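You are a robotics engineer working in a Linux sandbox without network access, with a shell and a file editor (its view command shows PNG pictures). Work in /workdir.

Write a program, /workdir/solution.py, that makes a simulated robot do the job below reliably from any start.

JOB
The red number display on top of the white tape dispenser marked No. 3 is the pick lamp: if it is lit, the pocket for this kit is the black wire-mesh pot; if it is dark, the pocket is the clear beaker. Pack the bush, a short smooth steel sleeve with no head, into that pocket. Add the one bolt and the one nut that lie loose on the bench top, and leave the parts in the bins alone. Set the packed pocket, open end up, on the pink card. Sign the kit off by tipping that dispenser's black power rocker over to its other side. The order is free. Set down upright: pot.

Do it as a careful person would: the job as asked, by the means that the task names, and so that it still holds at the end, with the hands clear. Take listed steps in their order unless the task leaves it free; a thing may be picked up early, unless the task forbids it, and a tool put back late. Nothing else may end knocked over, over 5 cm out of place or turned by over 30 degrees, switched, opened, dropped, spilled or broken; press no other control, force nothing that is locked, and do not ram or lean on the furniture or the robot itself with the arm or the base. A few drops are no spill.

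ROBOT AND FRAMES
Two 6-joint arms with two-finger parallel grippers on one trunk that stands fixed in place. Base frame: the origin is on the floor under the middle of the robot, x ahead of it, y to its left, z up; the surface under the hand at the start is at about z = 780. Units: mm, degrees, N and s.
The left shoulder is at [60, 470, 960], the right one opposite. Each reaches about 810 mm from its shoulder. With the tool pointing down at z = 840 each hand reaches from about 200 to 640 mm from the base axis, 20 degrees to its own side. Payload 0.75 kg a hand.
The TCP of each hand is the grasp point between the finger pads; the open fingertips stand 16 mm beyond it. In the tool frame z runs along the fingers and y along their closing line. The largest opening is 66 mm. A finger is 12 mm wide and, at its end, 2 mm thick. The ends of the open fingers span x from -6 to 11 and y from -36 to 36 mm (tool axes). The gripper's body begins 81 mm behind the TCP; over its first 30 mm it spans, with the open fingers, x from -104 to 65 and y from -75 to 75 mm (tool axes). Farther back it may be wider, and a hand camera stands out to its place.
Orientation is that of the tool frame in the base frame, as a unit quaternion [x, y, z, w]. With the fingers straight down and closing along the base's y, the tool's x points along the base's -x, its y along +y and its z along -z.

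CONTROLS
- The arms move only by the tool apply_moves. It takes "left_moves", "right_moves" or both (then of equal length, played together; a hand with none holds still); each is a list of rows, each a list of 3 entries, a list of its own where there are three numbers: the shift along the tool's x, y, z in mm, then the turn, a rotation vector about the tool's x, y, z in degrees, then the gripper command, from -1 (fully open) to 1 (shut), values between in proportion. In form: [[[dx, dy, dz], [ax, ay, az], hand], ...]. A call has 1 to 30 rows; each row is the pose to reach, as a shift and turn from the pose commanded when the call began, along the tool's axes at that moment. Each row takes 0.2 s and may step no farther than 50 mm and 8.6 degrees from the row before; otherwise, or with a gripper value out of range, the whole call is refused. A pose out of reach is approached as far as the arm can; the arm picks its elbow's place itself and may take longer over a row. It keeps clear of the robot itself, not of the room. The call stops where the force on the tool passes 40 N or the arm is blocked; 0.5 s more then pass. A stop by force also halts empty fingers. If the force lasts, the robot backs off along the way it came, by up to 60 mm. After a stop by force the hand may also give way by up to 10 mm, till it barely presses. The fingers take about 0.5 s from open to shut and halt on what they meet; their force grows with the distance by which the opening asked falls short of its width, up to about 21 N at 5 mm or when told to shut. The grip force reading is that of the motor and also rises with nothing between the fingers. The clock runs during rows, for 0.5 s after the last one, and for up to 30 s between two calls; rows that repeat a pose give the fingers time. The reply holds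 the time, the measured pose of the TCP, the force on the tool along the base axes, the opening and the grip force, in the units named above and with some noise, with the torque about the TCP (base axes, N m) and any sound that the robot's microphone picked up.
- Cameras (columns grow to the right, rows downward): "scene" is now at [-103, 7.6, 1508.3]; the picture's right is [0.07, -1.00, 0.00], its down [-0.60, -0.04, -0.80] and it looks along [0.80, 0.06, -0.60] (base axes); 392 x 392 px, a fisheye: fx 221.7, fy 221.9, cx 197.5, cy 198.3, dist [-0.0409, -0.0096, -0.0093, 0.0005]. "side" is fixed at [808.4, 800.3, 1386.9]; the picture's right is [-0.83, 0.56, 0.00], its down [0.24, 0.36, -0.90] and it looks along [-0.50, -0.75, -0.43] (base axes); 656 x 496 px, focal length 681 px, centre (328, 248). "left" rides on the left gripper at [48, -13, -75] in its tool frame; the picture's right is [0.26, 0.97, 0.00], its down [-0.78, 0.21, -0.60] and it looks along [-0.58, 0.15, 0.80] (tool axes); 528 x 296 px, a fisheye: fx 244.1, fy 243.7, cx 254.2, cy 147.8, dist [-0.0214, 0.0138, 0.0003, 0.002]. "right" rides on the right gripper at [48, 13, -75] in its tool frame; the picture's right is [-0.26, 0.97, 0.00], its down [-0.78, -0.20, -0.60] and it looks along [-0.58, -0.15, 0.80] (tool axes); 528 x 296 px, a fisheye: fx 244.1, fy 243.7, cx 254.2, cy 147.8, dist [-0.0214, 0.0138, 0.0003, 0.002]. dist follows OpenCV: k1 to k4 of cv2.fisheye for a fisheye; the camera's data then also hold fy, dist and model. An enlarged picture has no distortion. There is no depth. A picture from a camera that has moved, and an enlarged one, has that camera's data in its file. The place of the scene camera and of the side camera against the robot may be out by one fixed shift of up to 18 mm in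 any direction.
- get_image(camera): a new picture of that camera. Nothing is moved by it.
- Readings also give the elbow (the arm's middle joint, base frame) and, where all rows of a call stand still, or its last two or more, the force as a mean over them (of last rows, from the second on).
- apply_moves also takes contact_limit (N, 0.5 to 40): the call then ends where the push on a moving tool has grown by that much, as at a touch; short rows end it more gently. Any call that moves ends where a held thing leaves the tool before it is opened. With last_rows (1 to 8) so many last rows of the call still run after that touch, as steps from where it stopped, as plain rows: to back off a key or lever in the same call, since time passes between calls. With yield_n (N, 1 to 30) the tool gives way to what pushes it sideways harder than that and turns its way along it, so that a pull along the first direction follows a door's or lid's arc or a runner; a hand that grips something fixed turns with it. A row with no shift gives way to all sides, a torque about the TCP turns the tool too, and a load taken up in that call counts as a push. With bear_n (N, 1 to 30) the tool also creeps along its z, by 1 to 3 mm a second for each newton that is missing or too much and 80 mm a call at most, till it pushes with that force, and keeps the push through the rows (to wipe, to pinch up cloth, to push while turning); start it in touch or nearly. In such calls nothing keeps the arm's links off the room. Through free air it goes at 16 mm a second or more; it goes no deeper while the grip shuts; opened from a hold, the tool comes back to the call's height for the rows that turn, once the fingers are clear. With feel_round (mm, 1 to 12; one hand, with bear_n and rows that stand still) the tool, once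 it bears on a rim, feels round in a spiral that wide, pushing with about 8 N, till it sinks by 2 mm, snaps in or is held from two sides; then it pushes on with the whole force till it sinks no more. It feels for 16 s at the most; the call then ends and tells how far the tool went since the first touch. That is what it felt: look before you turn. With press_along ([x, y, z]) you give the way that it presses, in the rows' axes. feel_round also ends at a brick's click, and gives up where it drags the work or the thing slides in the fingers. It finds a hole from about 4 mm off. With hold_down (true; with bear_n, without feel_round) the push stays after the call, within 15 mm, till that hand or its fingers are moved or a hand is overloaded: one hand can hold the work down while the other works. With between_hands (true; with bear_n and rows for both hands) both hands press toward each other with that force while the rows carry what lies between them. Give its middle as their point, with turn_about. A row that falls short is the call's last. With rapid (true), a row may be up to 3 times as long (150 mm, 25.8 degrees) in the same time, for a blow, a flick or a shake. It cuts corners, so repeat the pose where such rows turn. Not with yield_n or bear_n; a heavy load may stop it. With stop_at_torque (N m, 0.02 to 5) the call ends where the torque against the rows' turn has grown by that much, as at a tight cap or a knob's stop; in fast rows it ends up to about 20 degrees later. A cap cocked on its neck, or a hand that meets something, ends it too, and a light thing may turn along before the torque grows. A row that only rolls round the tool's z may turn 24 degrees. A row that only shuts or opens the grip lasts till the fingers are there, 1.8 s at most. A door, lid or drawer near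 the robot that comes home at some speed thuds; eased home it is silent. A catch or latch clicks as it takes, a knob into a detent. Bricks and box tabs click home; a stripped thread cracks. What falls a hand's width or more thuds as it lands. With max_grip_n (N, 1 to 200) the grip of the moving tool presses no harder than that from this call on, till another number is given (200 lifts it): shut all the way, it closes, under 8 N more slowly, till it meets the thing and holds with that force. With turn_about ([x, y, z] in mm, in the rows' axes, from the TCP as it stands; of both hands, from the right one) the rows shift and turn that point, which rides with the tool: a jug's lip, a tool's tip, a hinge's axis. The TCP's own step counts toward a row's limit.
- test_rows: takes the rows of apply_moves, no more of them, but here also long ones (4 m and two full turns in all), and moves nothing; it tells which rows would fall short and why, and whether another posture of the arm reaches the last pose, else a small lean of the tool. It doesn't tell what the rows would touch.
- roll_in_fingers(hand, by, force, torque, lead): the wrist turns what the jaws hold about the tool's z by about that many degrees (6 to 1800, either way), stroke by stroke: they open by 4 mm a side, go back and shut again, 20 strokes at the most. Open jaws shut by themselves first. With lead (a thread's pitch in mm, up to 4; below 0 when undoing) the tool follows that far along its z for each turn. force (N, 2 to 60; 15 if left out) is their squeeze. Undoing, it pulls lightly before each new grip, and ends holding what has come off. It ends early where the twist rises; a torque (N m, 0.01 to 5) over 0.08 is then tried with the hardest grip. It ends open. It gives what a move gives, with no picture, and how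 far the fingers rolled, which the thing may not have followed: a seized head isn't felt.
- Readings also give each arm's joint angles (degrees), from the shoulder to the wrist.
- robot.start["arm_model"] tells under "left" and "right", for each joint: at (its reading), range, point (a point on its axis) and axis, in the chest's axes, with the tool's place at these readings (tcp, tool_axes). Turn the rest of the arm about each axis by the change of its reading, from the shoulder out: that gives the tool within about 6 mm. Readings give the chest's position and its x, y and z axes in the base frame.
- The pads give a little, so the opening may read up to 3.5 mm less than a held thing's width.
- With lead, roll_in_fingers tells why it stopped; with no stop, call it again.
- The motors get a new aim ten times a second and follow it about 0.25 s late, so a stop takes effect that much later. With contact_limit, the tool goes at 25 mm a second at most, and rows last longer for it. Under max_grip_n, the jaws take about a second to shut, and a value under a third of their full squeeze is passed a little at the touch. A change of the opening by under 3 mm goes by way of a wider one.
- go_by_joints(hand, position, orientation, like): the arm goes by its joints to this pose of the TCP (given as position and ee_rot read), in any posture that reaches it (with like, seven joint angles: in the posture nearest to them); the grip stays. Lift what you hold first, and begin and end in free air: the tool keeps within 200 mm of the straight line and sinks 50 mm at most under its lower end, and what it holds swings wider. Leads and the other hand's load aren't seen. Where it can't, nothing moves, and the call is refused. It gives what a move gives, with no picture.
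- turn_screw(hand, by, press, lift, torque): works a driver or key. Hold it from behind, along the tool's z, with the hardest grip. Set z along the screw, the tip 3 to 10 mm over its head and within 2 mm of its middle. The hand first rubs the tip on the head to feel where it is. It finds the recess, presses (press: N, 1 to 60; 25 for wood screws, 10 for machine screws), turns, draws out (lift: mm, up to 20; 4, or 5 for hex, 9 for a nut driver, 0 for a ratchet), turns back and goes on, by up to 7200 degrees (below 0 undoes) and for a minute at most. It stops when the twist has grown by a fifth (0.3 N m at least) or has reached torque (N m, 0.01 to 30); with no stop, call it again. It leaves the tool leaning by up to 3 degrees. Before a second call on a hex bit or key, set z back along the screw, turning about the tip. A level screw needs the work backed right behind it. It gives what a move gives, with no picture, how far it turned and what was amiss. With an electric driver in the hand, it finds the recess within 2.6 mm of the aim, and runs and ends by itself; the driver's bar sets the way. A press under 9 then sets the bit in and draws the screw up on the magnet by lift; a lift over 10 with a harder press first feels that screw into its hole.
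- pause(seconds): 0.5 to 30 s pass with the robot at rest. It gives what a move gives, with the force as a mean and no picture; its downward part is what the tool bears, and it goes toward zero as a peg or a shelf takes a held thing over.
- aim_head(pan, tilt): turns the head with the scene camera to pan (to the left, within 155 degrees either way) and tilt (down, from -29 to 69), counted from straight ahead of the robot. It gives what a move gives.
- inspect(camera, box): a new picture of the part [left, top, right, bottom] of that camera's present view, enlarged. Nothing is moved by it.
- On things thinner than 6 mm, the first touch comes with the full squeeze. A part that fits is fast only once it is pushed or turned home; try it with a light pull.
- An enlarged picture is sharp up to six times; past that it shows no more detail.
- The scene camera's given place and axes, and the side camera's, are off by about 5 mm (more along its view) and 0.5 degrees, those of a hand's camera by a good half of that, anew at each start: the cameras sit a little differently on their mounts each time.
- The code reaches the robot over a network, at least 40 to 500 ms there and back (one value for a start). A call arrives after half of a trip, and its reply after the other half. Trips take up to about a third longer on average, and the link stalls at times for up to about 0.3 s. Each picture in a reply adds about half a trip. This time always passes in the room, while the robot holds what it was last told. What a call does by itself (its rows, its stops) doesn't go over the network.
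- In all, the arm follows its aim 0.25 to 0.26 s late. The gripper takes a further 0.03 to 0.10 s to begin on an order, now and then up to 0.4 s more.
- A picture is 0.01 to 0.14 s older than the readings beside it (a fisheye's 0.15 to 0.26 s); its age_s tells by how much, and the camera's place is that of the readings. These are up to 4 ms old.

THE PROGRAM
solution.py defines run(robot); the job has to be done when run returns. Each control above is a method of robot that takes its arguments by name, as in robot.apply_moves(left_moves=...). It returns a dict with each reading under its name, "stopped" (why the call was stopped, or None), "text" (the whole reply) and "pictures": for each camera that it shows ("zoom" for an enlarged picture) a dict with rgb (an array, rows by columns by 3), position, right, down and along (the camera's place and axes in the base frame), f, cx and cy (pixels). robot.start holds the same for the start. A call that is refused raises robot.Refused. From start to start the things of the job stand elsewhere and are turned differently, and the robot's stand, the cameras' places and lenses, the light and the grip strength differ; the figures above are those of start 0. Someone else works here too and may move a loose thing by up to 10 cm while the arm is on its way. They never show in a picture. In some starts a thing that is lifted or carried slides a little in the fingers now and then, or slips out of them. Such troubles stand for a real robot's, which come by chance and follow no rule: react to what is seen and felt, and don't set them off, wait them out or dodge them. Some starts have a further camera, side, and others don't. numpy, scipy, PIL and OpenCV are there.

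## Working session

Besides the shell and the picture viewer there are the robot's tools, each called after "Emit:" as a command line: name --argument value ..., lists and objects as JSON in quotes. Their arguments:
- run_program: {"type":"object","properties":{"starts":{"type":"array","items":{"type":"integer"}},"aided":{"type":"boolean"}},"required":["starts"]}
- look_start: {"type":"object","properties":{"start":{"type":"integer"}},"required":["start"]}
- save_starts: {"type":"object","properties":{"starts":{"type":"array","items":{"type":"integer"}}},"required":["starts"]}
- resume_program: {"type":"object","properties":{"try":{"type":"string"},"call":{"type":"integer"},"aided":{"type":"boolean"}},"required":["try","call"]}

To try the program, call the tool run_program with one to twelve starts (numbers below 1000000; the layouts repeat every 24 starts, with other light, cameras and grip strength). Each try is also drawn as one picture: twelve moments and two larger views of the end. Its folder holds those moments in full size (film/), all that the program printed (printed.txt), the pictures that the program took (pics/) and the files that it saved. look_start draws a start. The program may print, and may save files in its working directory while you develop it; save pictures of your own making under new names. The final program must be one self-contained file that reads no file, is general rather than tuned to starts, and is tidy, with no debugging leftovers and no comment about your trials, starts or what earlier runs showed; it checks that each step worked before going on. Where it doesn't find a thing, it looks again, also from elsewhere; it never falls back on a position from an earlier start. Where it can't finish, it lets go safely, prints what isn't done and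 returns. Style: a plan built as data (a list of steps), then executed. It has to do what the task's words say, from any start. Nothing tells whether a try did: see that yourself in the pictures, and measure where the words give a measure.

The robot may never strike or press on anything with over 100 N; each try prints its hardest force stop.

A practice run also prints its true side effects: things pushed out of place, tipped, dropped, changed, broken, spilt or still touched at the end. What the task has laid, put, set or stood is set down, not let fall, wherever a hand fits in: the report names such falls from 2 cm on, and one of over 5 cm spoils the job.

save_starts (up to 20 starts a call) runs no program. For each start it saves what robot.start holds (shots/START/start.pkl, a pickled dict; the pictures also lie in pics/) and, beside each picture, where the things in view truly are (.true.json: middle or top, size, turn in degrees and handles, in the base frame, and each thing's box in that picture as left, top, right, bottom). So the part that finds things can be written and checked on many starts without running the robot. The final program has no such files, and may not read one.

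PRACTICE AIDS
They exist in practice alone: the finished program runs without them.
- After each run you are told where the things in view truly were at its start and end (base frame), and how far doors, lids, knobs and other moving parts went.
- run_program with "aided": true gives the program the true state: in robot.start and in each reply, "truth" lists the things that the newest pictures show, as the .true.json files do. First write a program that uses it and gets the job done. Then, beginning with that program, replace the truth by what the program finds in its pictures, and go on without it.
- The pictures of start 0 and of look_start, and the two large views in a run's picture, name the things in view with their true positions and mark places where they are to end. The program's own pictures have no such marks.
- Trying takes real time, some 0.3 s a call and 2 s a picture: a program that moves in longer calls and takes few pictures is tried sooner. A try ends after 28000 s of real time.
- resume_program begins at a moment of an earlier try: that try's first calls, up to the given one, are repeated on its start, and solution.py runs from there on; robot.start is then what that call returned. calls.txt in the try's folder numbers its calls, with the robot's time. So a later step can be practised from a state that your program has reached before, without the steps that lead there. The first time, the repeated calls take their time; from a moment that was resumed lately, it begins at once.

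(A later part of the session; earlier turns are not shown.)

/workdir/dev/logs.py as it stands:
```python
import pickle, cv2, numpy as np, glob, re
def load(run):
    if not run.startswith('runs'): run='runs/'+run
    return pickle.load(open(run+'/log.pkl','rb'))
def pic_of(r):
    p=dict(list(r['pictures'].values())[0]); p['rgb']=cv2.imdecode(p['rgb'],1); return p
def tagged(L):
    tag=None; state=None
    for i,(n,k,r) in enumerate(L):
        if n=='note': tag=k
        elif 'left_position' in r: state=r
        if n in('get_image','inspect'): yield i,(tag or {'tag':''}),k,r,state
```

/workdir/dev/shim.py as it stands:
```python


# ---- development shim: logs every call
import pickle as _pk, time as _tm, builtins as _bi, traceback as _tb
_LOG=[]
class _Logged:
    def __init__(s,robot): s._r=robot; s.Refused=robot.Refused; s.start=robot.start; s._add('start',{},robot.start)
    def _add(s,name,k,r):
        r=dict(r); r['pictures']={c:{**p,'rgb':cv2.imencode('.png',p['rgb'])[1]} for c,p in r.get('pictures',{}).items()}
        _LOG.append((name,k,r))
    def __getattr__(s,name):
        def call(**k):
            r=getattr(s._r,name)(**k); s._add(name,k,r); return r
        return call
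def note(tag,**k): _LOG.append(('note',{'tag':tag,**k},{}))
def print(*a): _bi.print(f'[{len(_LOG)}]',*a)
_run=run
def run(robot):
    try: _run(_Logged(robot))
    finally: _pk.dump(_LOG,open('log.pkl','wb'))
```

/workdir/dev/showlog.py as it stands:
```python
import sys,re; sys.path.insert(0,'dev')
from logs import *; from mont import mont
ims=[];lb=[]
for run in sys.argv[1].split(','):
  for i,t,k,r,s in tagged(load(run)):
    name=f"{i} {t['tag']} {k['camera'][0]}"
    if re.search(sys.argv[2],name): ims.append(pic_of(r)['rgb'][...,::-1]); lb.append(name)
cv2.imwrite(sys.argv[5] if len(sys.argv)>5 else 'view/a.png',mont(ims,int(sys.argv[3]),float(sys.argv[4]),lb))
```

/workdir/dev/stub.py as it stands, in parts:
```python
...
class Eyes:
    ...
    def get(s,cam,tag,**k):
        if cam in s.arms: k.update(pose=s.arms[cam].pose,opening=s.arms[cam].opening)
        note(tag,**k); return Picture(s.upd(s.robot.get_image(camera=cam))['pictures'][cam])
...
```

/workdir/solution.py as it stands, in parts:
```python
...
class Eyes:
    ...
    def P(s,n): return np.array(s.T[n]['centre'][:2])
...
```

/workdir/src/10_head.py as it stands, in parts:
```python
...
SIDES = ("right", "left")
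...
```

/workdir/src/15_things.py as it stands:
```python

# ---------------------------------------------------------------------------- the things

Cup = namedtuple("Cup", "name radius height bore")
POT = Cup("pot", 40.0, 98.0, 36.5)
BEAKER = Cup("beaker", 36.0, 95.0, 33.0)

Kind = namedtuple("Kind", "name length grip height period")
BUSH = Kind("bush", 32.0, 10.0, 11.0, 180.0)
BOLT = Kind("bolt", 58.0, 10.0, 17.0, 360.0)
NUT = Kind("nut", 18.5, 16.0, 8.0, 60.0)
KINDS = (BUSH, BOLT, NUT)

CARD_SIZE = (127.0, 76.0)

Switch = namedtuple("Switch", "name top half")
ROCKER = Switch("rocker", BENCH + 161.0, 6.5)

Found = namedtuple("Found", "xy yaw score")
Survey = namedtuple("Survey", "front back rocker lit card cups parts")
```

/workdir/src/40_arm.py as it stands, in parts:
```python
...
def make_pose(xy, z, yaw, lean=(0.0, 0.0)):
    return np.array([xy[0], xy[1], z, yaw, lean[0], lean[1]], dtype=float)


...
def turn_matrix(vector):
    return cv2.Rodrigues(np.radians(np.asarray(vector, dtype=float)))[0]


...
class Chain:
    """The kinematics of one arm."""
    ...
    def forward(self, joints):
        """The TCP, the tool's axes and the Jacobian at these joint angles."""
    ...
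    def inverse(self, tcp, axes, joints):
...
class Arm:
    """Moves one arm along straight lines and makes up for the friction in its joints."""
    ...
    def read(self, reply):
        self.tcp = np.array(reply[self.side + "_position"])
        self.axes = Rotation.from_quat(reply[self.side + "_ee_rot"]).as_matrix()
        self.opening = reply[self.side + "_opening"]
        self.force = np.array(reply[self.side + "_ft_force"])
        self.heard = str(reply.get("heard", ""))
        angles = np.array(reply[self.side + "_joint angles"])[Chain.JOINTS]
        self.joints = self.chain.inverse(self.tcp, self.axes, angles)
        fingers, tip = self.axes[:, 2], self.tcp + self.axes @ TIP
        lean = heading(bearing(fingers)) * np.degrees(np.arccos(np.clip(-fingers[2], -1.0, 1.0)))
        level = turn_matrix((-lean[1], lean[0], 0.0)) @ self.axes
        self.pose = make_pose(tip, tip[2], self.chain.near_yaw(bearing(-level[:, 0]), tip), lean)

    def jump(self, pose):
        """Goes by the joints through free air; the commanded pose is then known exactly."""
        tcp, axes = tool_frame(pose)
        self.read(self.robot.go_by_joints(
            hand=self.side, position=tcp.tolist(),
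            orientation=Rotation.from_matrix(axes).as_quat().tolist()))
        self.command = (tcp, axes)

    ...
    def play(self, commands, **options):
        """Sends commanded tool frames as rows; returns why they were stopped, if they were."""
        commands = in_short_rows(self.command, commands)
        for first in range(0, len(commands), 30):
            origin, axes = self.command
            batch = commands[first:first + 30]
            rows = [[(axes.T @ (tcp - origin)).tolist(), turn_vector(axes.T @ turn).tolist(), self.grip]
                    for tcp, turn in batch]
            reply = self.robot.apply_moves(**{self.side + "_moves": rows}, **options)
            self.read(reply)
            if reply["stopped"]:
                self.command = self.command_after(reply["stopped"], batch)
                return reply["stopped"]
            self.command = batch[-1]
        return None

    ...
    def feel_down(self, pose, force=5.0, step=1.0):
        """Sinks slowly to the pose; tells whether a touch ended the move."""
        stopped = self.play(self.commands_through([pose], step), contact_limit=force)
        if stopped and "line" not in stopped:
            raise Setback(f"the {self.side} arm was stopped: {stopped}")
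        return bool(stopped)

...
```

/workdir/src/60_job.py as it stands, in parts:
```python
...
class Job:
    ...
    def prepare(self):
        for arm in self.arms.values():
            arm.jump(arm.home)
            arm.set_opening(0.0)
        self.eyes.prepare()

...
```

Emit:
run_program --starts '[25,27]' --aided true

```text
start 25: the program ran to its end; ended at 272 s after 163 calls; force stops 1, the hardest at 40 N; side effects: nut is still touched; picture: runs/009_start25/film.png
truly, at the start (base frame, mm): steel spacer middle [418.0, -187.0, 785.0], turned 88.0 degrees; pen pot middle [470.0, 14.0, 829.0], turned 67.0 degrees; bolt middle [422.0, -82.0, 789.0], turned -89.0 degrees; nut middle [531.0, -115.0, 784.0], turned 105.0 degrees; index card middle [342.0, 181.0, 781.0], turned -68.0 degrees; third dispenser power switch middle [698.0, 229.0, 939.0], turned to 7.0 degrees (shut -7.0, open 7.0); lab beaker middle [493.0, -228.0, 827.0], turned -90.0 degrees
truly, at the end (base frame, mm): steel spacer middle [418.0, -187.0, 785.0], turned 88.0 degrees; pen pot middle [341.0, -25.0, 829.0], turned 61.0 degrees; bolt middle [422.0, -82.0, 789.0], turned -89.0 degrees; nut middle [358.0, -128.0, 934.0], turned 113.0 degrees; index card middle [342.0, 181.0, 781.0], turned -68.0 degrees; third dispenser power switch middle [698.0, 229.0, 939.0], turned to 7.0 degrees (shut -7.0, open 7.0); lab beaker middle [493.0, -228.0, 827.0], turned -90.0 degrees; pressure roller middle [632.0, -187.0, 793.0], turned -78.0 degrees; pressure roller wheel middle [649.0, -265.0, 797.0], turned to 1.3 degrees (shut 0.0, open 360.0); third dispenser mode switch middle [698.0, 92.0, 939.0], turned to -7.0 degrees (shut -7.0, open 7.0); plastic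 tape applicator middle [645.0, -380.0, 785.0], turned -104.0 degrees; third dispenser long length key middle [698.0, 147.0, 936.0], slid to -0.0 (shut 0.0, open 2.0); third dispenser reel hub middle [750.0, 68.0, 910.0], turned to 0.0 degrees (shut 0.0, open 360.0); tape roll middle [757.0, 68.0, 909.0], turned 180.0 degrees; third dispenser short length key middle [698.0, 166.0, 936.0], slid to -0.0 (shut 0.0, open 2.0)
truly, parts that move: third dispenser power switch turns from -7 (shut) to 7 (open) degrees: 7 at the start, 7 to 7 on the way, 7 at the end; third dispenser mode switch turns from -7 (shut) to 7 (open) degrees: -7 at the start, -7 to -7 on the way, -7 at the end; third dispenser long length key slides from 0 (shut) to 2 (open) mm: -0 at the start, -0 to -0 on the way, -0 at the end; third dispenser short length key slides from 0 (shut) to 2 (open) mm: -0 at the start, -0 to -0 on the way, -0 at the end; third dispenser tab length key slides from 0 (shut) to 2 (open) mm: -0 at the start, -0 to -0 on the way, -0 at the end; third dispenser feed key slides from 0 (shut) to 2 (open) mm: -0 at the start, -0 to -0 on the way, -0 at the end; third dispenser reel hub turns from 0 (shut) to 360 (open) degrees: 0 at the start, 0 to 0 on the way, 0 at the end; pressure roller wheel turns from 0 (shut) to 360 (open) degrees: 1.3 at the start, 1.3 to 1.3 on the way, 1.3 at the end
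[22] left hand: carry the pot
[37]     lifted [472.0, 12.0, 843.0] 14 [784.0, 902.0] 3.5 [-5.   4.9 -8.8]
[42]     arrived [351.0, -7.0, 852.0] 14 [792.0, 911.0] 3.5 [ 12.  -18.7  -4.4]
[47]     down [351.0, -6.0, 843.0] 14 [783.0, 902.0] 3.5 [-2.3  1.6 -3.2]
[51]     left [353.0, -3.0, 829.0] 0 [780.0, 878.0] 25.3 [-0.6  1.1 -9. ]
[51] right hand: take the nut
[71] something is in the right hand's way
[84] right hand: take the nut
[101] right hand: pack the nut
[117] the nut does not go into the pot
[128] right hand: pack the nut
[143] the nut does not go into the pot
[155] right hand: pack the nut
[170] the nut does not go into the pot
[182] right hand: pack the nut
[197] the nut does not go into the pot
[209] right hand: pack the nut
[216] the right arm was stopped: stopped in row 5 (right hand): the force on the tool passed its limit at 40 N (the readings are from after the stop); the commanded pose is now the measured one

start 27: the program ran to its end; ended at 253 s after 192 calls; force stops 0; side effects: spacer is still touched; picture: runs/009_start27/film.png
truly, at the start (base frame, mm): steel spacer middle [341.0, -287.0, 785.0], turned -40.0 degrees; pen pot middle [478.0, -71.0, 829.0], turned -95.0 degrees; bolt middle [384.0, -206.0, 789.0], turned 71.0 degrees; nut middle [454.0, -223.0, 784.0], turned 11.0 degrees; index card middle [413.0, 81.0, 781.0], turned -30.0 degrees; third dispenser power switch middle [648.0, 279.0, 939.0], turned to 7.0 degrees (shut -7.0, open 7.0); third dispenser mode switch middle [648.0, 142.0, 939.0], turned to -7.0 degrees (shut -7.0, open 7.0)
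truly, at the end (base frame, mm): steel spacer middle [331.0, -217.0, 928.0], turned 40.0 degrees; pen pot middle [478.0, -73.0, 829.0], turned -95.0 degrees; bolt middle [469.0, -61.0, 792.0], turned 44.0 degrees; nut middle [480.0, -78.0, 788.0], turned 41.0 degrees; index card middle [413.0, 81.0, 781.0], turned -30.0 degrees; third dispenser power switch middle [648.0, 279.0, 939.0], turned to 7.0 degrees (shut -7.0, open 7.0); lab beaker middle [443.0, -435.0, 827.0], turned -90.0 degrees; pressure roller wheel middle [599.0, -215.0, 797.0], turned to 1.3 degrees (shut 0.0, open 360.0); pressure roller middle [582.0, -136.0, 793.0], turned -78.0 degrees; plastic tape applicator middle [595.0, -330.0, 785.0], turned -104.0 degrees; marker pen middle [620.0, -450.0, 789.0], turned -20.0 degrees
truly, parts that move: third dispenser power switch turns from -7 (shut) to 7 (open) degrees: 7 at the start, 7 to 7 on the way, 7 at the end; third dispenser mode switch turns from -7 (shut) to 7 (open) degrees: -7 at the start, -7 to -7 on the way, -7 at the end; pressure roller wheel turns from 0 (shut) to 360 (open) degrees: 1.3 at the start, 1.3 to 1.3 on the way, 1.3 at the end; third dispenser reel hub turns from 0 (shut) to 360 (open) degrees: 0 at the start, 0 to 0 on the way, 0 at the end; third dispenser long length key slides from 0 (shut) to 2 (open) mm: -0 at the start, -0 to -0 on the way, -0 at the end; third dispenser short length key slides from 0 (shut) to 2 (open) mm: -0 at the start, -0 to -0 on the way, -0 at the end; third dispenser tab length key slides from 0 (shut) to 2 (open) mm: -0 at the start, -0 to -0 on the way, -0 at the end; third dispenser feed key slides from 0 (shut) to 2 (open) mm: -0 at the start, -0 to -0 on the way, -0 at the end
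[22] right hand: take the nut
[37] right hand: pack the nut
[52] right hand: take the bolt
[70] right hand: pack the bolt
[85] the bolt does not go into the pot
[97] right hand: pack the bolt
[111] right hand: take the bush
[127] right hand: pack the bush
[143] the bush does not go into the pot
[155] right hand: pack the bush
[170] the bush does not go into the pot
[182] right hand: pack the bush
[197] the bush does not go into the pot
[209] right hand: pack the bush
[224] the bush does not go into the pot
[236] right hand: pack the bush
[251] the bush does not go into the pot
```

```bash
cd /workdir; cat > dev/moves.py <<'E'
import sys; sys.path.insert(0,'dev')
from logs import *
from scipy.spatial.transform import Rotation as R
np.set_printoptions(precision=1,suppress=True,linewidth=200)
L=load(sys.argv[1])
for i in range(int(sys.argv[2]),min(len(L),int(sys.argv[3]))):
    n,k,r=L[i]
    if n=='note': print(i,'--',k['tag']); continue
    if n in('apply_moves','go_by_joints'):
        s=k.get('hand') or ('left' if 'left_moves' in k else 'right')
        A=R.from_quat(r[s+'_ee_rot']).as_matrix(); tip=r[s+'_position']+A@[3,0,16]
        print(i,s[0],len(k.get(s+'_moves',[])),k.get('contact_limit',''),tip,'F',np.array(r[s+'_ft_force']),'o',r[s+'_opening'],(r['stopped'] or '')[:70].replace('the force on the tool',''),r.get('heard',''))
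E
python3 dev/moves.py 009_start25 58 72; python3 dev/moves.py 009_start25 101 118;python3 dev/moves.py 009_start25 209 217; python3 dev/moves.py 009_start27 127 144; python3 dev/showlog.py 009_start25 '^(2|3|4|5)[0-9] (cup|lifted|arr|down|left)' 4 0.75
```

```text
58 r 5  [ 527.  -122.   806.6] F [-16.1 -12.7   4. ] o 40.1  
59 -- part
61 r 3  [ 530.  -114.3  792.8] F [-20.  -15.7   3.1] o 40.1  
62 r 2  [ 531.4 -117.7  790.2] F [17.  13.8 -1.4] o 40.1  
63 r 2  [ 525.4 -119.2  787.1] F [11.2  8.4 -6.4] o 40.1  
64 r 3  [ 530.7 -113.5  803.2] F [ 8.3  6.5 -6.1] o 40.1  
65 r 2  [ 533.4 -114.   803.4] F [23.1 17.8 -3.3] o 40.1  
66 r 30 5.0 [ 532.6 -114.5  800.6] F [ 7.7  5.3 -0.5] o 40.1 stopped in row 4 (right hand):  changed by as muc 
67 r 2  [ 532.2 -115.5  800.5] F [-4.8 -5.   0. ] o 40.1  
68 r 30 5.0 [ 533.2 -114.7  801.3] F [13.5 10.4  1.4] o 40.1 stopped in row 2 (right hand):  changed by as muc 
69 r 2  [ 530.6 -116.2  799.4] F [-4.3 -3.8  0.1] o 40.1  
70 r 30 5.0 [ 533.1 -114.2  798.7] F [ 8.1  6.  -0.5] o 40.1 stopped in row 3 (right hand):  changed by as muc 
71 r 6  [ 529.3 -118.2  926.7] F [-1.8 -1.6 -8.9] o 40.1  
101 r 3  [ 501.9 -139.6  924.5] F [-3.2 -1.7 -9.3] o 15.2  
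102 r 10  [359.7   1.5 938.3] F [-15.4 -24.1  -7.6] o 15.2  
103 -- cup
105 r 6  [348.7  -7.3 875.2] F [3.8 5.4 6.7] o 15.2  
106 r 3  [364.7  11.2 918.9] F [ -8.4 -12.   -1.9] o 15.2  
107 r 7  [342.8 -18.  855.1] F [15.2 23.  -1.4] o 15.2  
108 r 6  [354.    3.9 907.4] F [-15.5 -26.1  -5.1] o 15.2  
109 -- cup
111 r 3  [353.   -6.3 870.8] F [15.5 26.1 -0.6] o 15.2  
112 r 3  [355.5  -4.4 902.5] F [-1.  -1.9 -9.3] o 15.2  
113 r 4  [352.9  -0.2 888.6] F [11.2 18.4  3.9] o 15.2  
114 r 2  [350.8  -5.1 877.3] F [14.  23.4 -0.7] o 15.2  
115 r 4  [359.1   6.2 926.9] F [ -9.  -14.6  -5.9] o 15.2  
116 r 28 7.0 [358.9   6.  923.3] F [ -6.8 -11.3  -5.9] o 15.2 stopped in row 3 (right hand):  changed by as muc 
117 r 8  [ 359.6 -133.4  927.8] F [13.9 15.9  0.8] o 15.2  
209 r 8  [343.8 -22.  947.2] F [-12.8 -21.6  -5.5] o 15.2  
210 -- cup
212 r 7  [373.4  19.6 884.3] F [-12.8 -19.6  -0.3] o 15.2  
213 r 6  [336.  -34.4 895.8] F [13.4 20.9 -1.6] o 15.2  
214 r 6  [351.4  -2.5 906.7] F [-14.8 -22.9  -3.5] o 15.2  
215 r 5  [366.1  15.2 881.5] F [-2.3 -4.1  0.2] o 15.4 stopped in row 5 (right hand):  passed its limit  
216 r 3  [365.4  13.9 924.9] F [ -1.   -0.3 -10.5] o 15.4  
127 r 3  [ 338.4 -287.4  932.2] F [  2.6  -0.4 -10. ] o 8.9  
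128 r 21  [479.9 -73.3 943.5] F [-18.6 -16.8  -6.2] o 8.9  
129 -- cup
131 r 7  [480.5 -70.5 888.4] F [-17.  -15.6  -2.2] o 8.9  
132 r 2  [480.2 -74.6 888.3] F [-2.2 -2.4 -2.2] o 8.9  
133 r 2  [477.4 -72.8 893. ] F [14.2 13.7 -3.5] o 8.9  
134 r 2  [478.  -70.1 893.2] F [3.9 2.7 0.5] o 8.9  
135 -- cup
137 r 2  [479.  -72.7 893.7] F [-14.4 -12.9  -4.7] o 8.9  
138 r 2  [479.9 -73.6 894.3] F [-9.4 -9.8 -0.8] o 8.9  
139 r 2  [481.  -70.4 890. ] F [4. 3. 6.] o 8.9  
140 r 2  [474.3 -73.8 889.3] F [20.3 19.6  0.3] o 8.9  
141 r 3  [479.1 -71.9 898.2] F [-18.3 -16.3  -4. ] o 8.9  
142 r 21 7.0 [481.  -71.  891.7] F [-12.3 -10.1  -4.8] o 8.9 stopped in row 4 (right hand):  changed by as muc 
143 r 4  [480.1 -72.5 943.3] F [ 7.5  6.9 -5.7] o 8.9  
```

View /workdir/view/a.png

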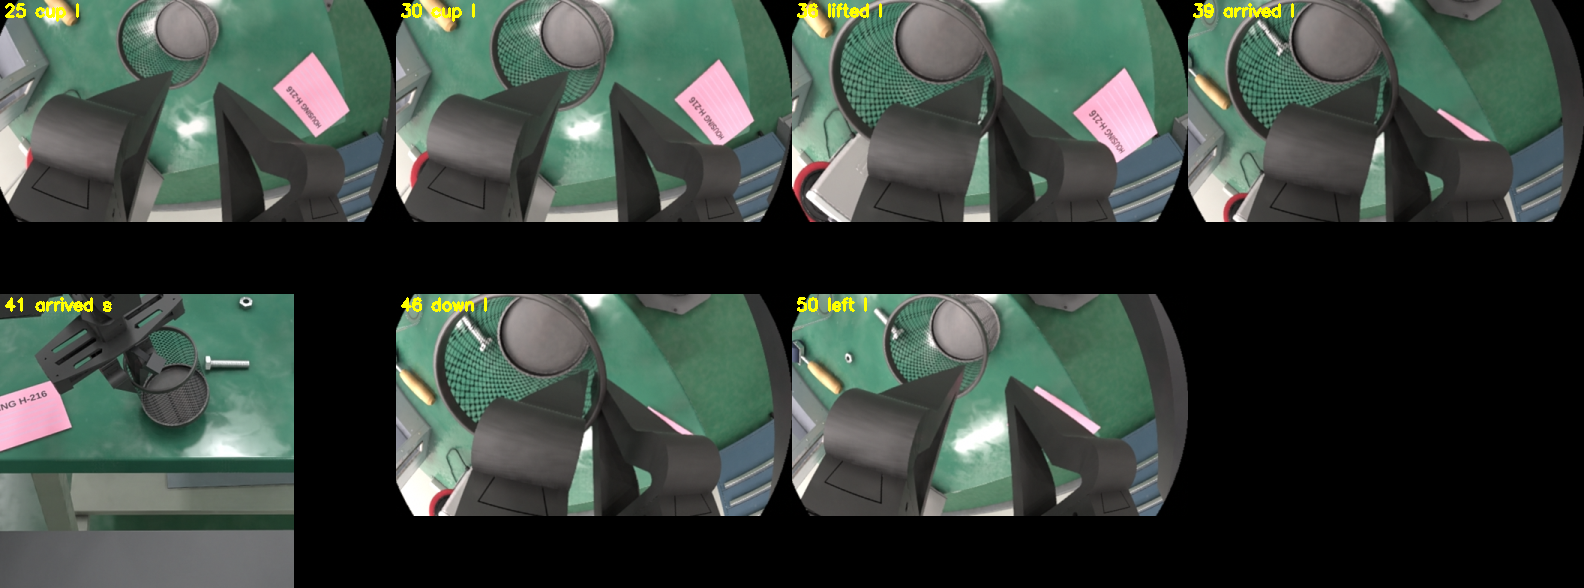

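```bash
cd /workdir; cat > dev/sysid.py <<'E'
import sys,types; sys.path.insert(0,'dev')
from logs import *
exec(''.join(open(f'src/{n}.py').read() for n in('10_head','15_things','40_arm')))
np.set_printoptions(precision=2,suppress=True,linewidth=200)
def series(run):
    L=load(run); st=L[0][2]; out=[]
    ch={s:Chain(st,s) for s in SIDES}; cmd={s:None for s in SIDES}; last={}
    for i,(n,k,r) in enumerate(L):
        if n not in('apply_moves','go_by_joints'): continue
        s=k.get('hand') or ('left' if 'left_moves' in k else 'right')
        tcp=np.array(r[s+'_position']); A=Rotation.from_quat(r[s+'_ee_rot']).as_matrix()
        q=ch[s].inverse(tcp,A,np.array(r[s+'_joint angles'])[Chain.JOINTS]); qprev=None
        if n=='go_by_joints': cmd[s]=(np.array(k['position']),Rotation.from_quat(k['orientation']).as_matrix())
        elif cmd[s] is not None:
            o,ax=cmd[s]; fr=[(o+ax@row[0],ax@turn_matrix(row[1])) for row in k[s+'_moves']]; cmd[s]=fr[-1]
        if r['stopped'] or 'bear_n' in k: cmd[s]=None
        J=ch[s].forward(q)[2]; Jm=np.vstack([np.degrees(J[:3])/1000,J[3:]])
        tau=-Jm.T@np.r_[r[s+'_ft_force'],r[s+'_moment']]
        try: lead=ch[s].inverse(*cmd[s],q)-q if cmd[s] is not None else np.full(6,np.nan)
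        except Setback: lead=np.full(6,np.nan)
        out.append((i,s=='left',q,q-last.get(s,q),lead,tau,tcp)); last[s]=q
    return out
if __name__=='__main__':
    import matplotlib; matplotlib.use('Agg'); import matplotlib.pyplot as P
E
python3 - <<'E'
import sys; sys.path.insert(0,'dev')
from sysid import *
for run in('007_start24','007_start25','007_start26','008_start26','009_start25','009_start27'):
    S=series(run)
    for left in(0,1):
        D=[x for x in S if x[1]==left and np.isfinite(x[4]).all()]
        if len(D)<10: continue
        q,dq,lead,tau,tcp=[np.array([x[k] for x in D]) for k in(2,3,4,5,6)]
        rad=np.hypot(tcp[:,0]-60,abs(tcp[:,1]-(470 if left else -470)))/1000
        print(run,left,len(D))
        for j in range(6):
            X=np.c_[tau[:,j],np.ones(len(D)),rad-0.45]; c=np.linalg.lstsq(X,lead[:,j],rcond=None)[0]
            up,dn=tau[dq[:,j]>1,j],tau[dq[:,j]<-1,j]
            print('  j',j,'deg/Nm,off,rad',c,'res %.2f'%np.std(X@c-lead[:,j]),'up %.2f±%.2f dn %.2f±%.2f'%(np.median(up),np.std(up),np.median(dn),np.std(dn)))
E
```

```text
007_start24 1 13
  j 0 deg/Nm,off,rad [0.01 0.01 0.86] res 0.21 up 1.65±0.00 dn 0.71±0.63
  j 1 deg/Nm,off,rad [ 0.18 -1.13 -1.28] res 0.77 up -1.33±0.24 dn 0.29±0.00
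  j 2 deg/Nm,off,rad [ 0.08 -0.34  0.3 ] res 0.26 up 3.88±0.00 dn -5.11±0.24
  j 3 deg/Nm,off,rad [-0.43  0.07 -0.27] res 0.16 up -0.27±0.00 dn -0.15±0.00
  j 4 deg/Nm,off,rad [ 0.13 -0.17 -0.58] res 0.18 up 2.49±0.00 dn -4.02±2.47
  j 5 deg/Nm,off,rad [ 0.91 -0.2   0.52] res 0.17 up -0.01±0.00 dn -0.05±0.00
007_start25 0 32
  j 0 deg/Nm,off,rad [ 0.16 -0.06  0.14] res 0.18 up -0.17±0.42 dn -0.08±0.18
  j 1 deg/Nm,off,rad [ 0.29 -1.36  2.1 ] res 0.88 up 1.94±1.61 dn -2.13±2.22
  j 2 deg/Nm,off,rad [ 0.07 -0.3  -0.19] res 0.39 up 2.20±3.34 dn -1.69±2.50
  j 3 deg/Nm,off,rad [ 0.41 -0.03  0.28] res 0.22 up 0.00±0.08 dn -0.16±0.12
  j 4 deg/Nm,off,rad [ 0.07 -0.1   0.21] res 0.33 up 0.23±1.37 dn -0.18±3.55
  j 5 deg/Nm,off,rad [ 1.56  0.   -0.3 ] res 0.28 up 0.00±0.02 dn 0.01±0.02
007_start26 0 37
  j 0 deg/Nm,off,rad [ 0.32 -0.03  0.26] res 0.15 up 0.14±0.14 dn -0.22±0.39
  j 1 deg/Nm,off,rad [ 0.26 -0.71 -0.9 ] res 0.60 up 2.52±2.04 dn -3.06±2.89
  j 2 deg/Nm,off,rad [ 0.14 -0.14  0.97] res 0.26 up 2.57±2.29 dn -3.02±1.68
  j 3 deg/Nm,off,rad [ 0.88  0.03 -0.04] res 0.33 up -0.06±0.16 dn -0.35±0.29
  j 4 deg/Nm,off,rad [ 0.04 -0.08  1.3 ] res 0.42 up -0.03±1.76 dn 0.30±0.90
  j 5 deg/Nm,off,rad [1.72 0.03 0.54] res 0.46 up -0.03±0.07 dn 0.01±0.04
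007_start26 1 10
  j 0 deg/Nm,off,rad [-0.01 -0.04  0.18] res 0.16 up 1.53±0.00 dn 0.99±0.57
  j 1 deg/Nm,off,rad [ 0.21 -0.92 -0.17] res 0.90 up -1.02±0.15 dn -0.28±0.00
  j 2 deg/Nm,off,rad [ 0.07 -0.51 -0.71] res 0.26 up 3.75±0.00 dn -4.87±0.26
  j 3 deg/Nm,off,rad [ 0.28 -0.03 -0.79] res 0.12 up -0.02±0.00 dn -0.35±0.00
  j 4 deg/Nm,off,rad [ 0.08 -0.01 -0.1 ] res 0.26 up 2.82±0.00 dn -3.66±0.14
  j 5 deg/Nm,off,rad [2.01 0.18 0.26] res 0.13 up -0.01±0.00 dn -0.06±0.00
008_start26 0 16
  j 0 deg/Nm,off,rad [0.2  0.34 2.23] res 0.11 up 0.37±0.19 dn -0.20±0.12
  j 1 deg/Nm,off,rad [ 0.01  1.67 14.47] res 0.11 up 2.33±0.88 dn -2.22±0.07
  j 2 deg/Nm,off,rad [0.15 0.33 4.91] res 0.12 up 2.49±0.27 dn -2.28±0.11
  j 3 deg/Nm,off,rad [-0.16  0.13  0.79] res 0.15 up 0.11±0.07 dn -0.25±0.00
  j 4 deg/Nm,off,rad [-0.12 -1.04 -7.21] res 0.19 up 0.48±0.07 dn 0.34±0.87
  j 5 deg/Nm,off,rad [-0.08  0.16  1.3 ] res 0.21 up 0.03±0.04 dn 0.04±0.04
008_start26 1 14
  j 0 deg/Nm,off,rad [ 0.02 -0.06  0.31] res 0.17 up 1.71±0.00 dn 0.42±0.48
  j 1 deg/Nm,off,rad [ 0.17 -0.74 -0.84] res 0.62 up -1.07±2.09 dn -2.04±2.20
  j 2 deg/Nm,off,rad [ 0.13 -0.49 -0.75] res 0.22 up 3.47±1.74 dn -4.78±1.21
  j 3 deg/Nm,off,rad [-0.34  0.07 -0.04] res 0.24 up -0.19±0.14 dn -0.30±0.00
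  j 4 deg/Nm,off,rad [ 0.05  0.03 -0.68] res 0.31 up 1.11±1.29 dn 0.69±2.79
  j 5 deg/Nm,off,rad [ 1.75 -0.01  0.1 ] res 0.34 up -0.05±0.00 dn -0.01±0.05
009_start25 0 16
  j 0 deg/Nm,off,rad [0.53 0.11 0.72] res 0.11 up -0.51±0.36 dn nan±nan
  j 1 deg/Nm,off,rad [-0.03 -1.13 -2.71] res 1.22 up -0.78±2.26 dn nan±nan
  j 2 deg/Nm,off,rad [ 0.09 -0.21  0.78] res 0.33 up nan±nan dn 0.37±3.56
  j 3 deg/Nm,off,rad [ 0.01 -0.12 -0.14] res 0.18 up -0.15±0.02 dn 0.10±0.00
  j 4 deg/Nm,off,rad [-0.01 -0.16 -0.96] res 0.29 up 1.60±0.00 dn -4.20±2.42
  j 5 deg/Nm,off,rad [-0.47 -0.09  0.87] res 0.15 up 0.05±0.00 dn 0.03±0.01
009_start25 1 15
  j 0 deg/Nm,off,rad [ 0.37 -0.01  0.53] res 0.11 up 0.19±0.00 dn nan±nan
  j 1 deg/Nm,off,rad [ 0.18 -1.31 -1.57] res 0.94 up 2.53±2.70 dn -0.87±0.00
  j 2 deg/Nm,off,rad [ 0.14 -0.52 -0.2 ] res 0.34 up 2.33±1.30 dn -6.99±0.00
  j 3 deg/Nm,off,rad [ 0.14  0.03 -0.27] res 0.17 up nan±nan dn nan±nan
  j 4 deg/Nm,off,rad [-0.13  0.07 -0.29] res 0.26 up -1.45±0.00 dn 0.56±3.17
  j 5 deg/Nm,off,rad [-0.07 -0.07  0.71] res 0.21 up -0.00±0.00 dn nan±nan
numpy/_core/fromnumeric.py:3860: RuntimeWarning: Mean of empty slice.
  return _methods._mean(a, axis=axis, dtype=dtype,
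numpy/_core/_methods.py:144: RuntimeWarning: invalid value encountered in scalar divide
  ret = ret.dtype.type(ret / rcount)
numpy/_core/_methods.py:222: RuntimeWarning: Degrees of freedom <= 0 for slice
  ret = _var(a, axis=axis, dtype=dtype, out=out, ddof=ddof,
numpy/_core/_methods.py:180: RuntimeWarning: invalid value encountered in divide
  arrmean = um.true_divide(arrmean, div, out=arrmean,
numpy/_core/_methods.py:214: RuntimeWarning: invalid value encountered in scalar divide
  ret = ret.dtype.type(ret / rcount)
```

```bash
cd /workdir; python3 - <<'E'
s=open('dev/sysid.py').read()
s=s.replace("tau=-Jm.T@np.r_[r[s+'_ft_force'],r[s+'_moment']]","""F=np.array(r[s+'_ft_force']); M=np.array(r[s+'_moment']); w=A[:,2]*ch[s].hand_length/1000
        tau=np.r_[-(Jm.T@np.r_[F,-np.cross(w,F)])[:3],-(J[3:].T@M)[3:]]""")
open('dev/sysid.py','w').write(s)
E
python3 -W ignore - <<'E'
import sys; sys.path.insert(0,'dev')
from sysid import *
for run in('007_start24','007_start25','007_start26','009_start25','009_start27'):
    S=series(run)
    for left in(0,1):
        D=[x for x in S if x[1]==left and np.isfinite(x[4]).all()]
        if len(D)<14: continue
        q,dq,lead,tau,tcp=[np.array([x[k] for x in D]) for k in(2,3,4,5,6)]
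        rad=np.hypot(tcp[:,0]-60,abs(tcp[:,1]-(470 if left else -470)))/1000
        print(run,left,len(D))
        for j in range(6):
            X=np.c_[tau[:,j],np.ones(len(D)),rad-0.45]; c=np.linalg.lstsq(X,lead[:,j],rcond=None)[0]
            up,dn=tau[dq[:,j]>1,j],tau[dq[:,j]<-1,j]
            print('  j',j,c,'res %.2f'%np.std(X@c-lead[:,j]),'up %.2f±%.2f dn %.2f±%.2f'%(np.median(up),np.std(up),np.median(dn),np.std(dn)))
S=series('009_start25')
for x in S:
    if 54<x[0]<66: print(x[0],'dq',x[3],'lead',x[4],'tau',x[5][:3])
E
```

```text
007_start25 0 32
  j 0 [ 0.28 -0.07 -0.09] res 0.14 up -0.11±0.30 dn -0.10±0.19
  j 1 [ 0.31 -1.21 -1.93] res 0.35 up 2.67±1.81 dn -3.92±0.66
  j 2 [ 0.19 -0.32 -0.64] res 0.31 up 1.73±1.81 dn -0.67±1.79
  j 3 [1.78 0.03 0.26] res 0.18 up 0.10±0.00 dn -0.12±0.10
  j 4 [ 0.84  0.03 -0.6 ] res 0.31 up 0.31±0.03 dn -0.30±0.17
  j 5 [ 1.55  0.   -0.29] res 0.28 up 0.00±0.02 dn 0.01±0.02
007_start26 0 37
  j 0 [ 0.31 -0.02  0.08] res 0.14 up 0.17±0.08 dn -0.24±0.34
  j 1 [ 0.26 -0.86 -1.42] res 0.40 up 2.16±1.08 dn -3.05±2.75
  j 2 [ 0.2  -0.2   1.14] res 0.24 up 2.17±1.42 dn -2.76±0.20
  j 3 [2.1  0.07 0.65] res 0.33 up 0.07±0.01 dn -0.10±0.01
  j 4 [ 1.01 -0.1  -0.67] res 0.32 up 0.27±0.03 dn -0.30±0.15
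  j 5 [1.73 0.03 0.55] res 0.46 up -0.03±0.07 dn 0.01±0.04
009_start25 0 16
  j 0 [0.41 0.08 0.66] res 0.12 up -0.46±0.36 dn nan±nan
  j 1 [ 0.46 -1.16 -4.  ] res 0.22 up 2.68±0.66 dn nan±nan
  j 2 [ 0.17 -0.24  0.54] res 0.44 up nan±nan dn -0.82±1.74
  j 3 [ 1.45 -0.12 -0.57] res 0.15 up 0.05±0.02 dn -0.14±0.00
  j 4 [ 0.29 -0.11 -0.85] res 0.28 up -0.27±0.00 dn -0.34±0.10
  j 5 [-0.49 -0.09  0.87] res 0.15 up 0.05±0.00 dn 0.03±0.01
009_start25 1 15
  j 0 [ 0.41 -0.01  0.52] res 0.10 up 0.19±0.00 dn nan±nan
  j 1 [ 0.39 -0.92 -2.61] res 0.30 up 2.14±0.28 dn -4.65±0.00
  j 2 [ 0.26 -0.5  -0.01] res 0.42 up 1.77±0.25 dn -2.07±0.00
  j 3 [ 1.72  0.04 -0.14] res 0.13 up nan±nan dn nan±nan
  j 4 [ 0.93  0.14 -0.44] res 0.32 up 0.26±0.00 dn -0.34±0.20
  j 5 [-0.12 -0.07  0.71] res 0.21 up 0.00±0.00 dn nan±nan
55 dq [ 35.91  59.19 -33.79   1.83 -36.39  -9.99] lead [ 0.15 -0.38 -0.48 -0.12  0.32 -0.01] tau [-0.5   2.48  0.97]
58 dq [ 0.14  8.13  0.73  0.04 -8.4   0.38] lead [ 0.47 -0.36 -1.1  -0.33  0.    0.14] tau [ 0.42  3.43 -0.78]
61 dq [ 0.44  2.52 -2.06  0.   -0.83  0.01] lead [ 0.38 -1.01 -0.12 -0.53 -0.51  0.09] tau [ 0.39  2.89 -1.55]
62 dq [-0.22 -0.03  0.58 -0.36 -0.58 -0.09] lead [ 0.05 -2.42  0.29 -0.38 -0.26  0.07] tau [-0.58 -1.72  1.76]
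63 dq [0.12 0.02 0.43 0.32 0.88 0.29] lead [ 0.27 -3.45  0.51 -0.07 -0.38  0.07] tau [-0.06 -4.12 -0.4 ]
64 dq [ 0.21 -0.54 -2.05 -0.24  1.33 -0.04] lead [ 0.19 -3.63  0.24 -0.06 -0.56 -0.17] tau [-0.14 -3.99 -0.82]
65 dq [-0.25  0.01  0.    0.17 -0.51 -0.21] lead [-0.02 -3.47  0.8   0.01 -0.7  -0.04] tau [-0.34 -3.47  1.62]
```

```bash
cd /workdir; cat > dev/probe6.py <<'E'

np.set_printoptions(precision=1,suppress=True,linewidth=200)
def run(robot):
    A=Arm(robot,'right')
    def rel(v,**k):
        rows=[[(A.axes.T@v*s).tolist(),[0,0,0],-1] for s in(0.5,1,1)]
        A.read(robot.apply_moves(right_moves=rows,**k))
    A.jump(A.home)
    for r in(330,450,520):
        A.jump(make_pose((60+r*0.6,-470-r*0.8),960,-53)); note('pose',r=r)
        out=np.array([0.6,-0.8,0]); up=np.array([0,0,1.])
        for v in [-40*up,-5*up,-2*up,-2*up]+[8*up]*6+[-8*up]*6+[3*out]*3+[-3*out]*5+[-20*up,20*up,20*up]: rel(v)
    A.jump(make_pose((380,-620),900,-20,(25,-10))); note('bear')
    rel(-45*up);rel(-45*up)
    for n in (3,3,5):
        try:
            r=robot.apply_moves(right_moves=[[[0,0,0],[0,0,0],-1]]*12,bear_n=n,press_along=(A.axes.T@-up).tolist()); p=A.pose; A.read(r); print(A.pose,A.pose-p,A.force)
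        except robot.Refused as e: print(e); break
    rel(45*up);rel(45*up)
E
cat src/10_head.py src/15_things.py src/40_arm.py dev/probe6.py dev/shim.py > solution.py; python3 - <<'E'
import sys; sys.path.insert(0,'dev')
from sysid import *
c=Chain(load('009_start25')[0][2],'right'); P=c.points; print(P,np.linalg.norm(P[2]-P[1]),np.linalg.norm(P[4]-P[2]),c.hand_length,c.limits)
E
```

```text
[[  60.01 -469.91  911.9 ]
 [  60.01 -469.91  960.  ]
 [ 134.43 -341.73 1227.5 ]
 [ 223.76 -187.84 1319.  ]
 [ 268.38 -110.95 1364.7 ]
 [ 267.48 -111.85 1259.9 ]] 305.8215997584605 300.03615256817636 199.813612010039 [[-175.  175.]
 [-104.   70.]
 [   2.  178.]
 [-175.  175.]
 [-105.  126.]
 [-175.  175.]]
```

Emit:
run_program --starts '[25,26,27]' --aided true

```text
start 25: the program ran to its end; ended at 156 s after 93 calls; force stops 0; side effects: none; picture: runs/010_start25/film.png
truly, at the start (base frame, mm): steel spacer middle [418.0, -187.0, 785.0], turned 88.0 degrees; pen pot middle [470.0, 14.0, 829.0], turned 67.0 degrees; bolt middle [422.0, -82.0, 789.0], turned -89.0 degrees; nut middle [531.0, -115.0, 784.0], turned 105.0 degrees; index card middle [342.0, 181.0, 781.0], turned -68.0 degrees; third dispenser power switch middle [698.0, 229.0, 939.0], turned to 7.0 degrees (shut -7.0, open 7.0); lab beaker middle [493.0, -228.0, 827.0], turned -90.0 degrees
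truly, at the end (base frame, mm): steel spacer middle [418.0, -187.0, 785.0], turned 88.0 degrees; pen pot middle [470.0, 14.0, 829.0], turned 67.0 degrees; bolt middle [422.0, -82.0, 789.0], turned -89.0 degrees; nut middle [531.0, -115.0, 784.0], turned 105.0 degrees; index card middle [342.0, 181.0, 781.0], turned -68.0 degrees; third dispenser power switch middle [698.0, 229.0, 939.0], turned to 7.0 degrees (shut -7.0, open 7.0); blue wiping cloth middle [648.0, -643.0, 781.0]; marker pen middle [670.0, -500.0, 789.0], turned -20.0 degrees; plastic tape applicator middle [645.0, -380.0, 785.0], turned -104.0 degrees; lab beaker middle [493.0, -228.0, 827.0], turned -90.0 degrees; pressure roller wheel middle [649.0, -265.0, 797.0], turned to 1.3 degrees (shut 0.0, open 360.0)
truly, parts that move: third dispenser power switch turns from -7 (shut) to 7 (open) degrees: 7 at the start, 7 to 7 on the way, 7 at the end; pressure roller wheel turns from 0 (shut) to 360 (open) degrees: 1.3 at the start, 1.3 to 1.3 on the way, 1.3 at the end
[94] [ 382.6 -620.7  793.5  -20.1   24.8   -9.8] [ -0.4  -0.3 -16.9  -0.1  -0.1   0.1] [ 0.  -4.   5.3]
[95] [ 382.9 -621.5  785.1  -19.9   25.    -9.9] [ 0.4 -0.7 -8.4  0.2  0.2 -0.1] [-3.4 -2.4  7.6]
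[96] [ 383.  -621.7  784.9  -20.    25.3  -10. ] [ 0.1 -0.2 -0.2 -0.1  0.2 -0.1] [-8.6 -0.4 10.2]

start 26: the program ran to its end; ended at 134 s after 93 calls; force stops 0; side effects: none; picture: runs/010_start26/film.png
truly, at the start (base frame, mm): steel spacer middle [396.0, -438.0, 785.0], turned -20.0 degrees; pen pot middle [459.0, -219.0, 829.0], turned -10.0 degrees; bolt middle [339.0, -264.0, 789.0], turned -107.0 degrees; nut middle [373.0, -353.0, 784.0], turned -23.0 degrees; index card middle [441.0, -29.0, 781.0], turned 96.0 degrees; third dispenser power switch middle [648.0, 229.0, 939.0], turned to 7.0 degrees (shut -7.0, open 7.0)
truly, at the end (base frame, mm): steel spacer middle [396.0, -438.0, 785.0], turned -20.0 degrees; pen pot middle [459.0, -219.0, 829.0], turned -10.0 degrees; bolt middle [339.0, -264.0, 789.0], turned -107.0 degrees; nut middle [373.0, -353.0, 784.0], turned -23.0 degrees; index card middle [441.0, -29.0, 781.0], turned 96.0 degrees; third dispenser power switch middle [648.0, 229.0, 939.0], turned to 7.0 degrees (shut -7.0, open 7.0); lab beaker middle [443.0, -500.0, 827.0], turned -90.0 degrees; blue wiping cloth middle [598.0, -643.0, 781.0]; marker pen middle [620.0, -500.0, 789.0], turned -20.0 degrees; plastic tape applicator middle [595.0, -380.0, 785.0], turned -104.0 degrees; pressure roller wheel middle [599.0, -265.0, 797.0], turned to 1.3 degrees (shut 0.0, open 360.0)
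truly, parts that move: third dispenser power switch turns from -7 (shut) to 7 (open) degrees: 7 at the start, 7 to 7 on the way, 7 at the end; pressure roller wheel turns from 0 (shut) to 360 (open) degrees: 1.3 at the start, 1.3 to 1.3 on the way, 1.3 at the end
[94] [ 382.4 -620.6  794.6  -20.    24.9   -9.7] [  0.2   0.5 -16.4   0.1   0.2   0.2] [ 1.6 -2.3  4.7]
[95] [ 382.8 -621.1  784.6  -19.8   25.1   -9.7] [  0.4  -0.5 -10.    0.2   0.1   0. ] [-2.9 -1.1  8.2]
[96] [ 383.  -621.4  784.6  -20.4   25.2   -9.9] [ 0.2 -0.3  0.  -0.6  0.2 -0.3] [-9.8  0.5 12.1]

start 27: the program ran to its end; ended at 131 s after 93 calls; force stops 0; side effects: none; picture: runs/010_start27/film.png
truly, at the start (base frame, mm): steel spacer middle [341.0, -287.0, 785.0], turned -40.0 degrees; pen pot middle [478.0, -71.0, 829.0], turned -95.0 degrees; bolt middle [384.0, -206.0, 789.0], turned 71.0 degrees; nut middle [454.0, -223.0, 784.0], turned 11.0 degrees; index card middle [413.0, 81.0, 781.0], turned -30.0 degrees; third dispenser power switch middle [648.0, 279.0, 939.0], turned to 7.0 degrees (shut -7.0, open 7.0); third dispenser mode switch middle [648.0, 142.0, 939.0], turned to -7.0 degrees (shut -7.0, open 7.0)
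truly, at the end (base frame, mm): steel spacer middle [341.0, -287.0, 785.0], turned -40.0 degrees; pen pot middle [478.0, -71.0, 829.0], turned -95.0 degrees; bolt middle [384.0, -206.0, 789.0], turned 71.0 degrees; nut middle [454.0, -223.0, 784.0], turned 11.0 degrees; index card middle [413.0, 81.0, 781.0], turned -30.0 degrees; third dispenser power switch middle [648.0, 279.0, 939.0], turned to 7.0 degrees (shut -7.0, open 7.0); lab beaker middle [443.0, -435.0, 827.0], turned -90.0 degrees; blue wiping cloth middle [598.0, -592.0, 781.0]; marker pen middle [620.0, -450.0, 789.0], turned -20.0 degrees; plastic tape applicator middle [595.0, -330.0, 785.0], turned -104.0 degrees; cable clip box middle [515.0, -994.0, 832.0], turned -91.0 degrees; cloudy plastic tub middle [515.0, -995.0, 835.0], turned -90.0 degrees; cable clip box middle [515.0, -996.0, 800.0], turned -89.0 degrees; cable clip box middle [515.0, -996.0, 864.0], turned -89.0 degrees; third dispenser mode switch middle [648.0, 142.0, 939.0], turned to -7.0 degrees (shut -7.0, open 7.0)
truly, parts that move: third dispenser power switch turns from -7 (shut) to 7 (open) degrees: 7 at the start, 7 to 7 on the way, 7 at the end; third dispenser mode switch turns from -7 (shut) to 7 (open) degrees: -7 at the start, -7 to -7 on the way, -7 at the end
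[94] [ 382.6 -620.3  793.7  -19.9   24.9  -10. ] [  0.5   0.4 -16.8   0.1   0.    0. ] [ 0.1 -3.1  4.9]
[95] [ 382.6 -620.6  783.1  -20.4   24.9  -10.1] [ -0.   -0.3 -10.6  -0.5  -0.   -0.1] [-8.6  0.3 10.5]
[96] [ 382.5 -620.5  783.1  -20.3   25.   -10.2] [-0.1  0.1  0.   0.1  0.1 -0.1] [-6.   1.4  8.1]
```

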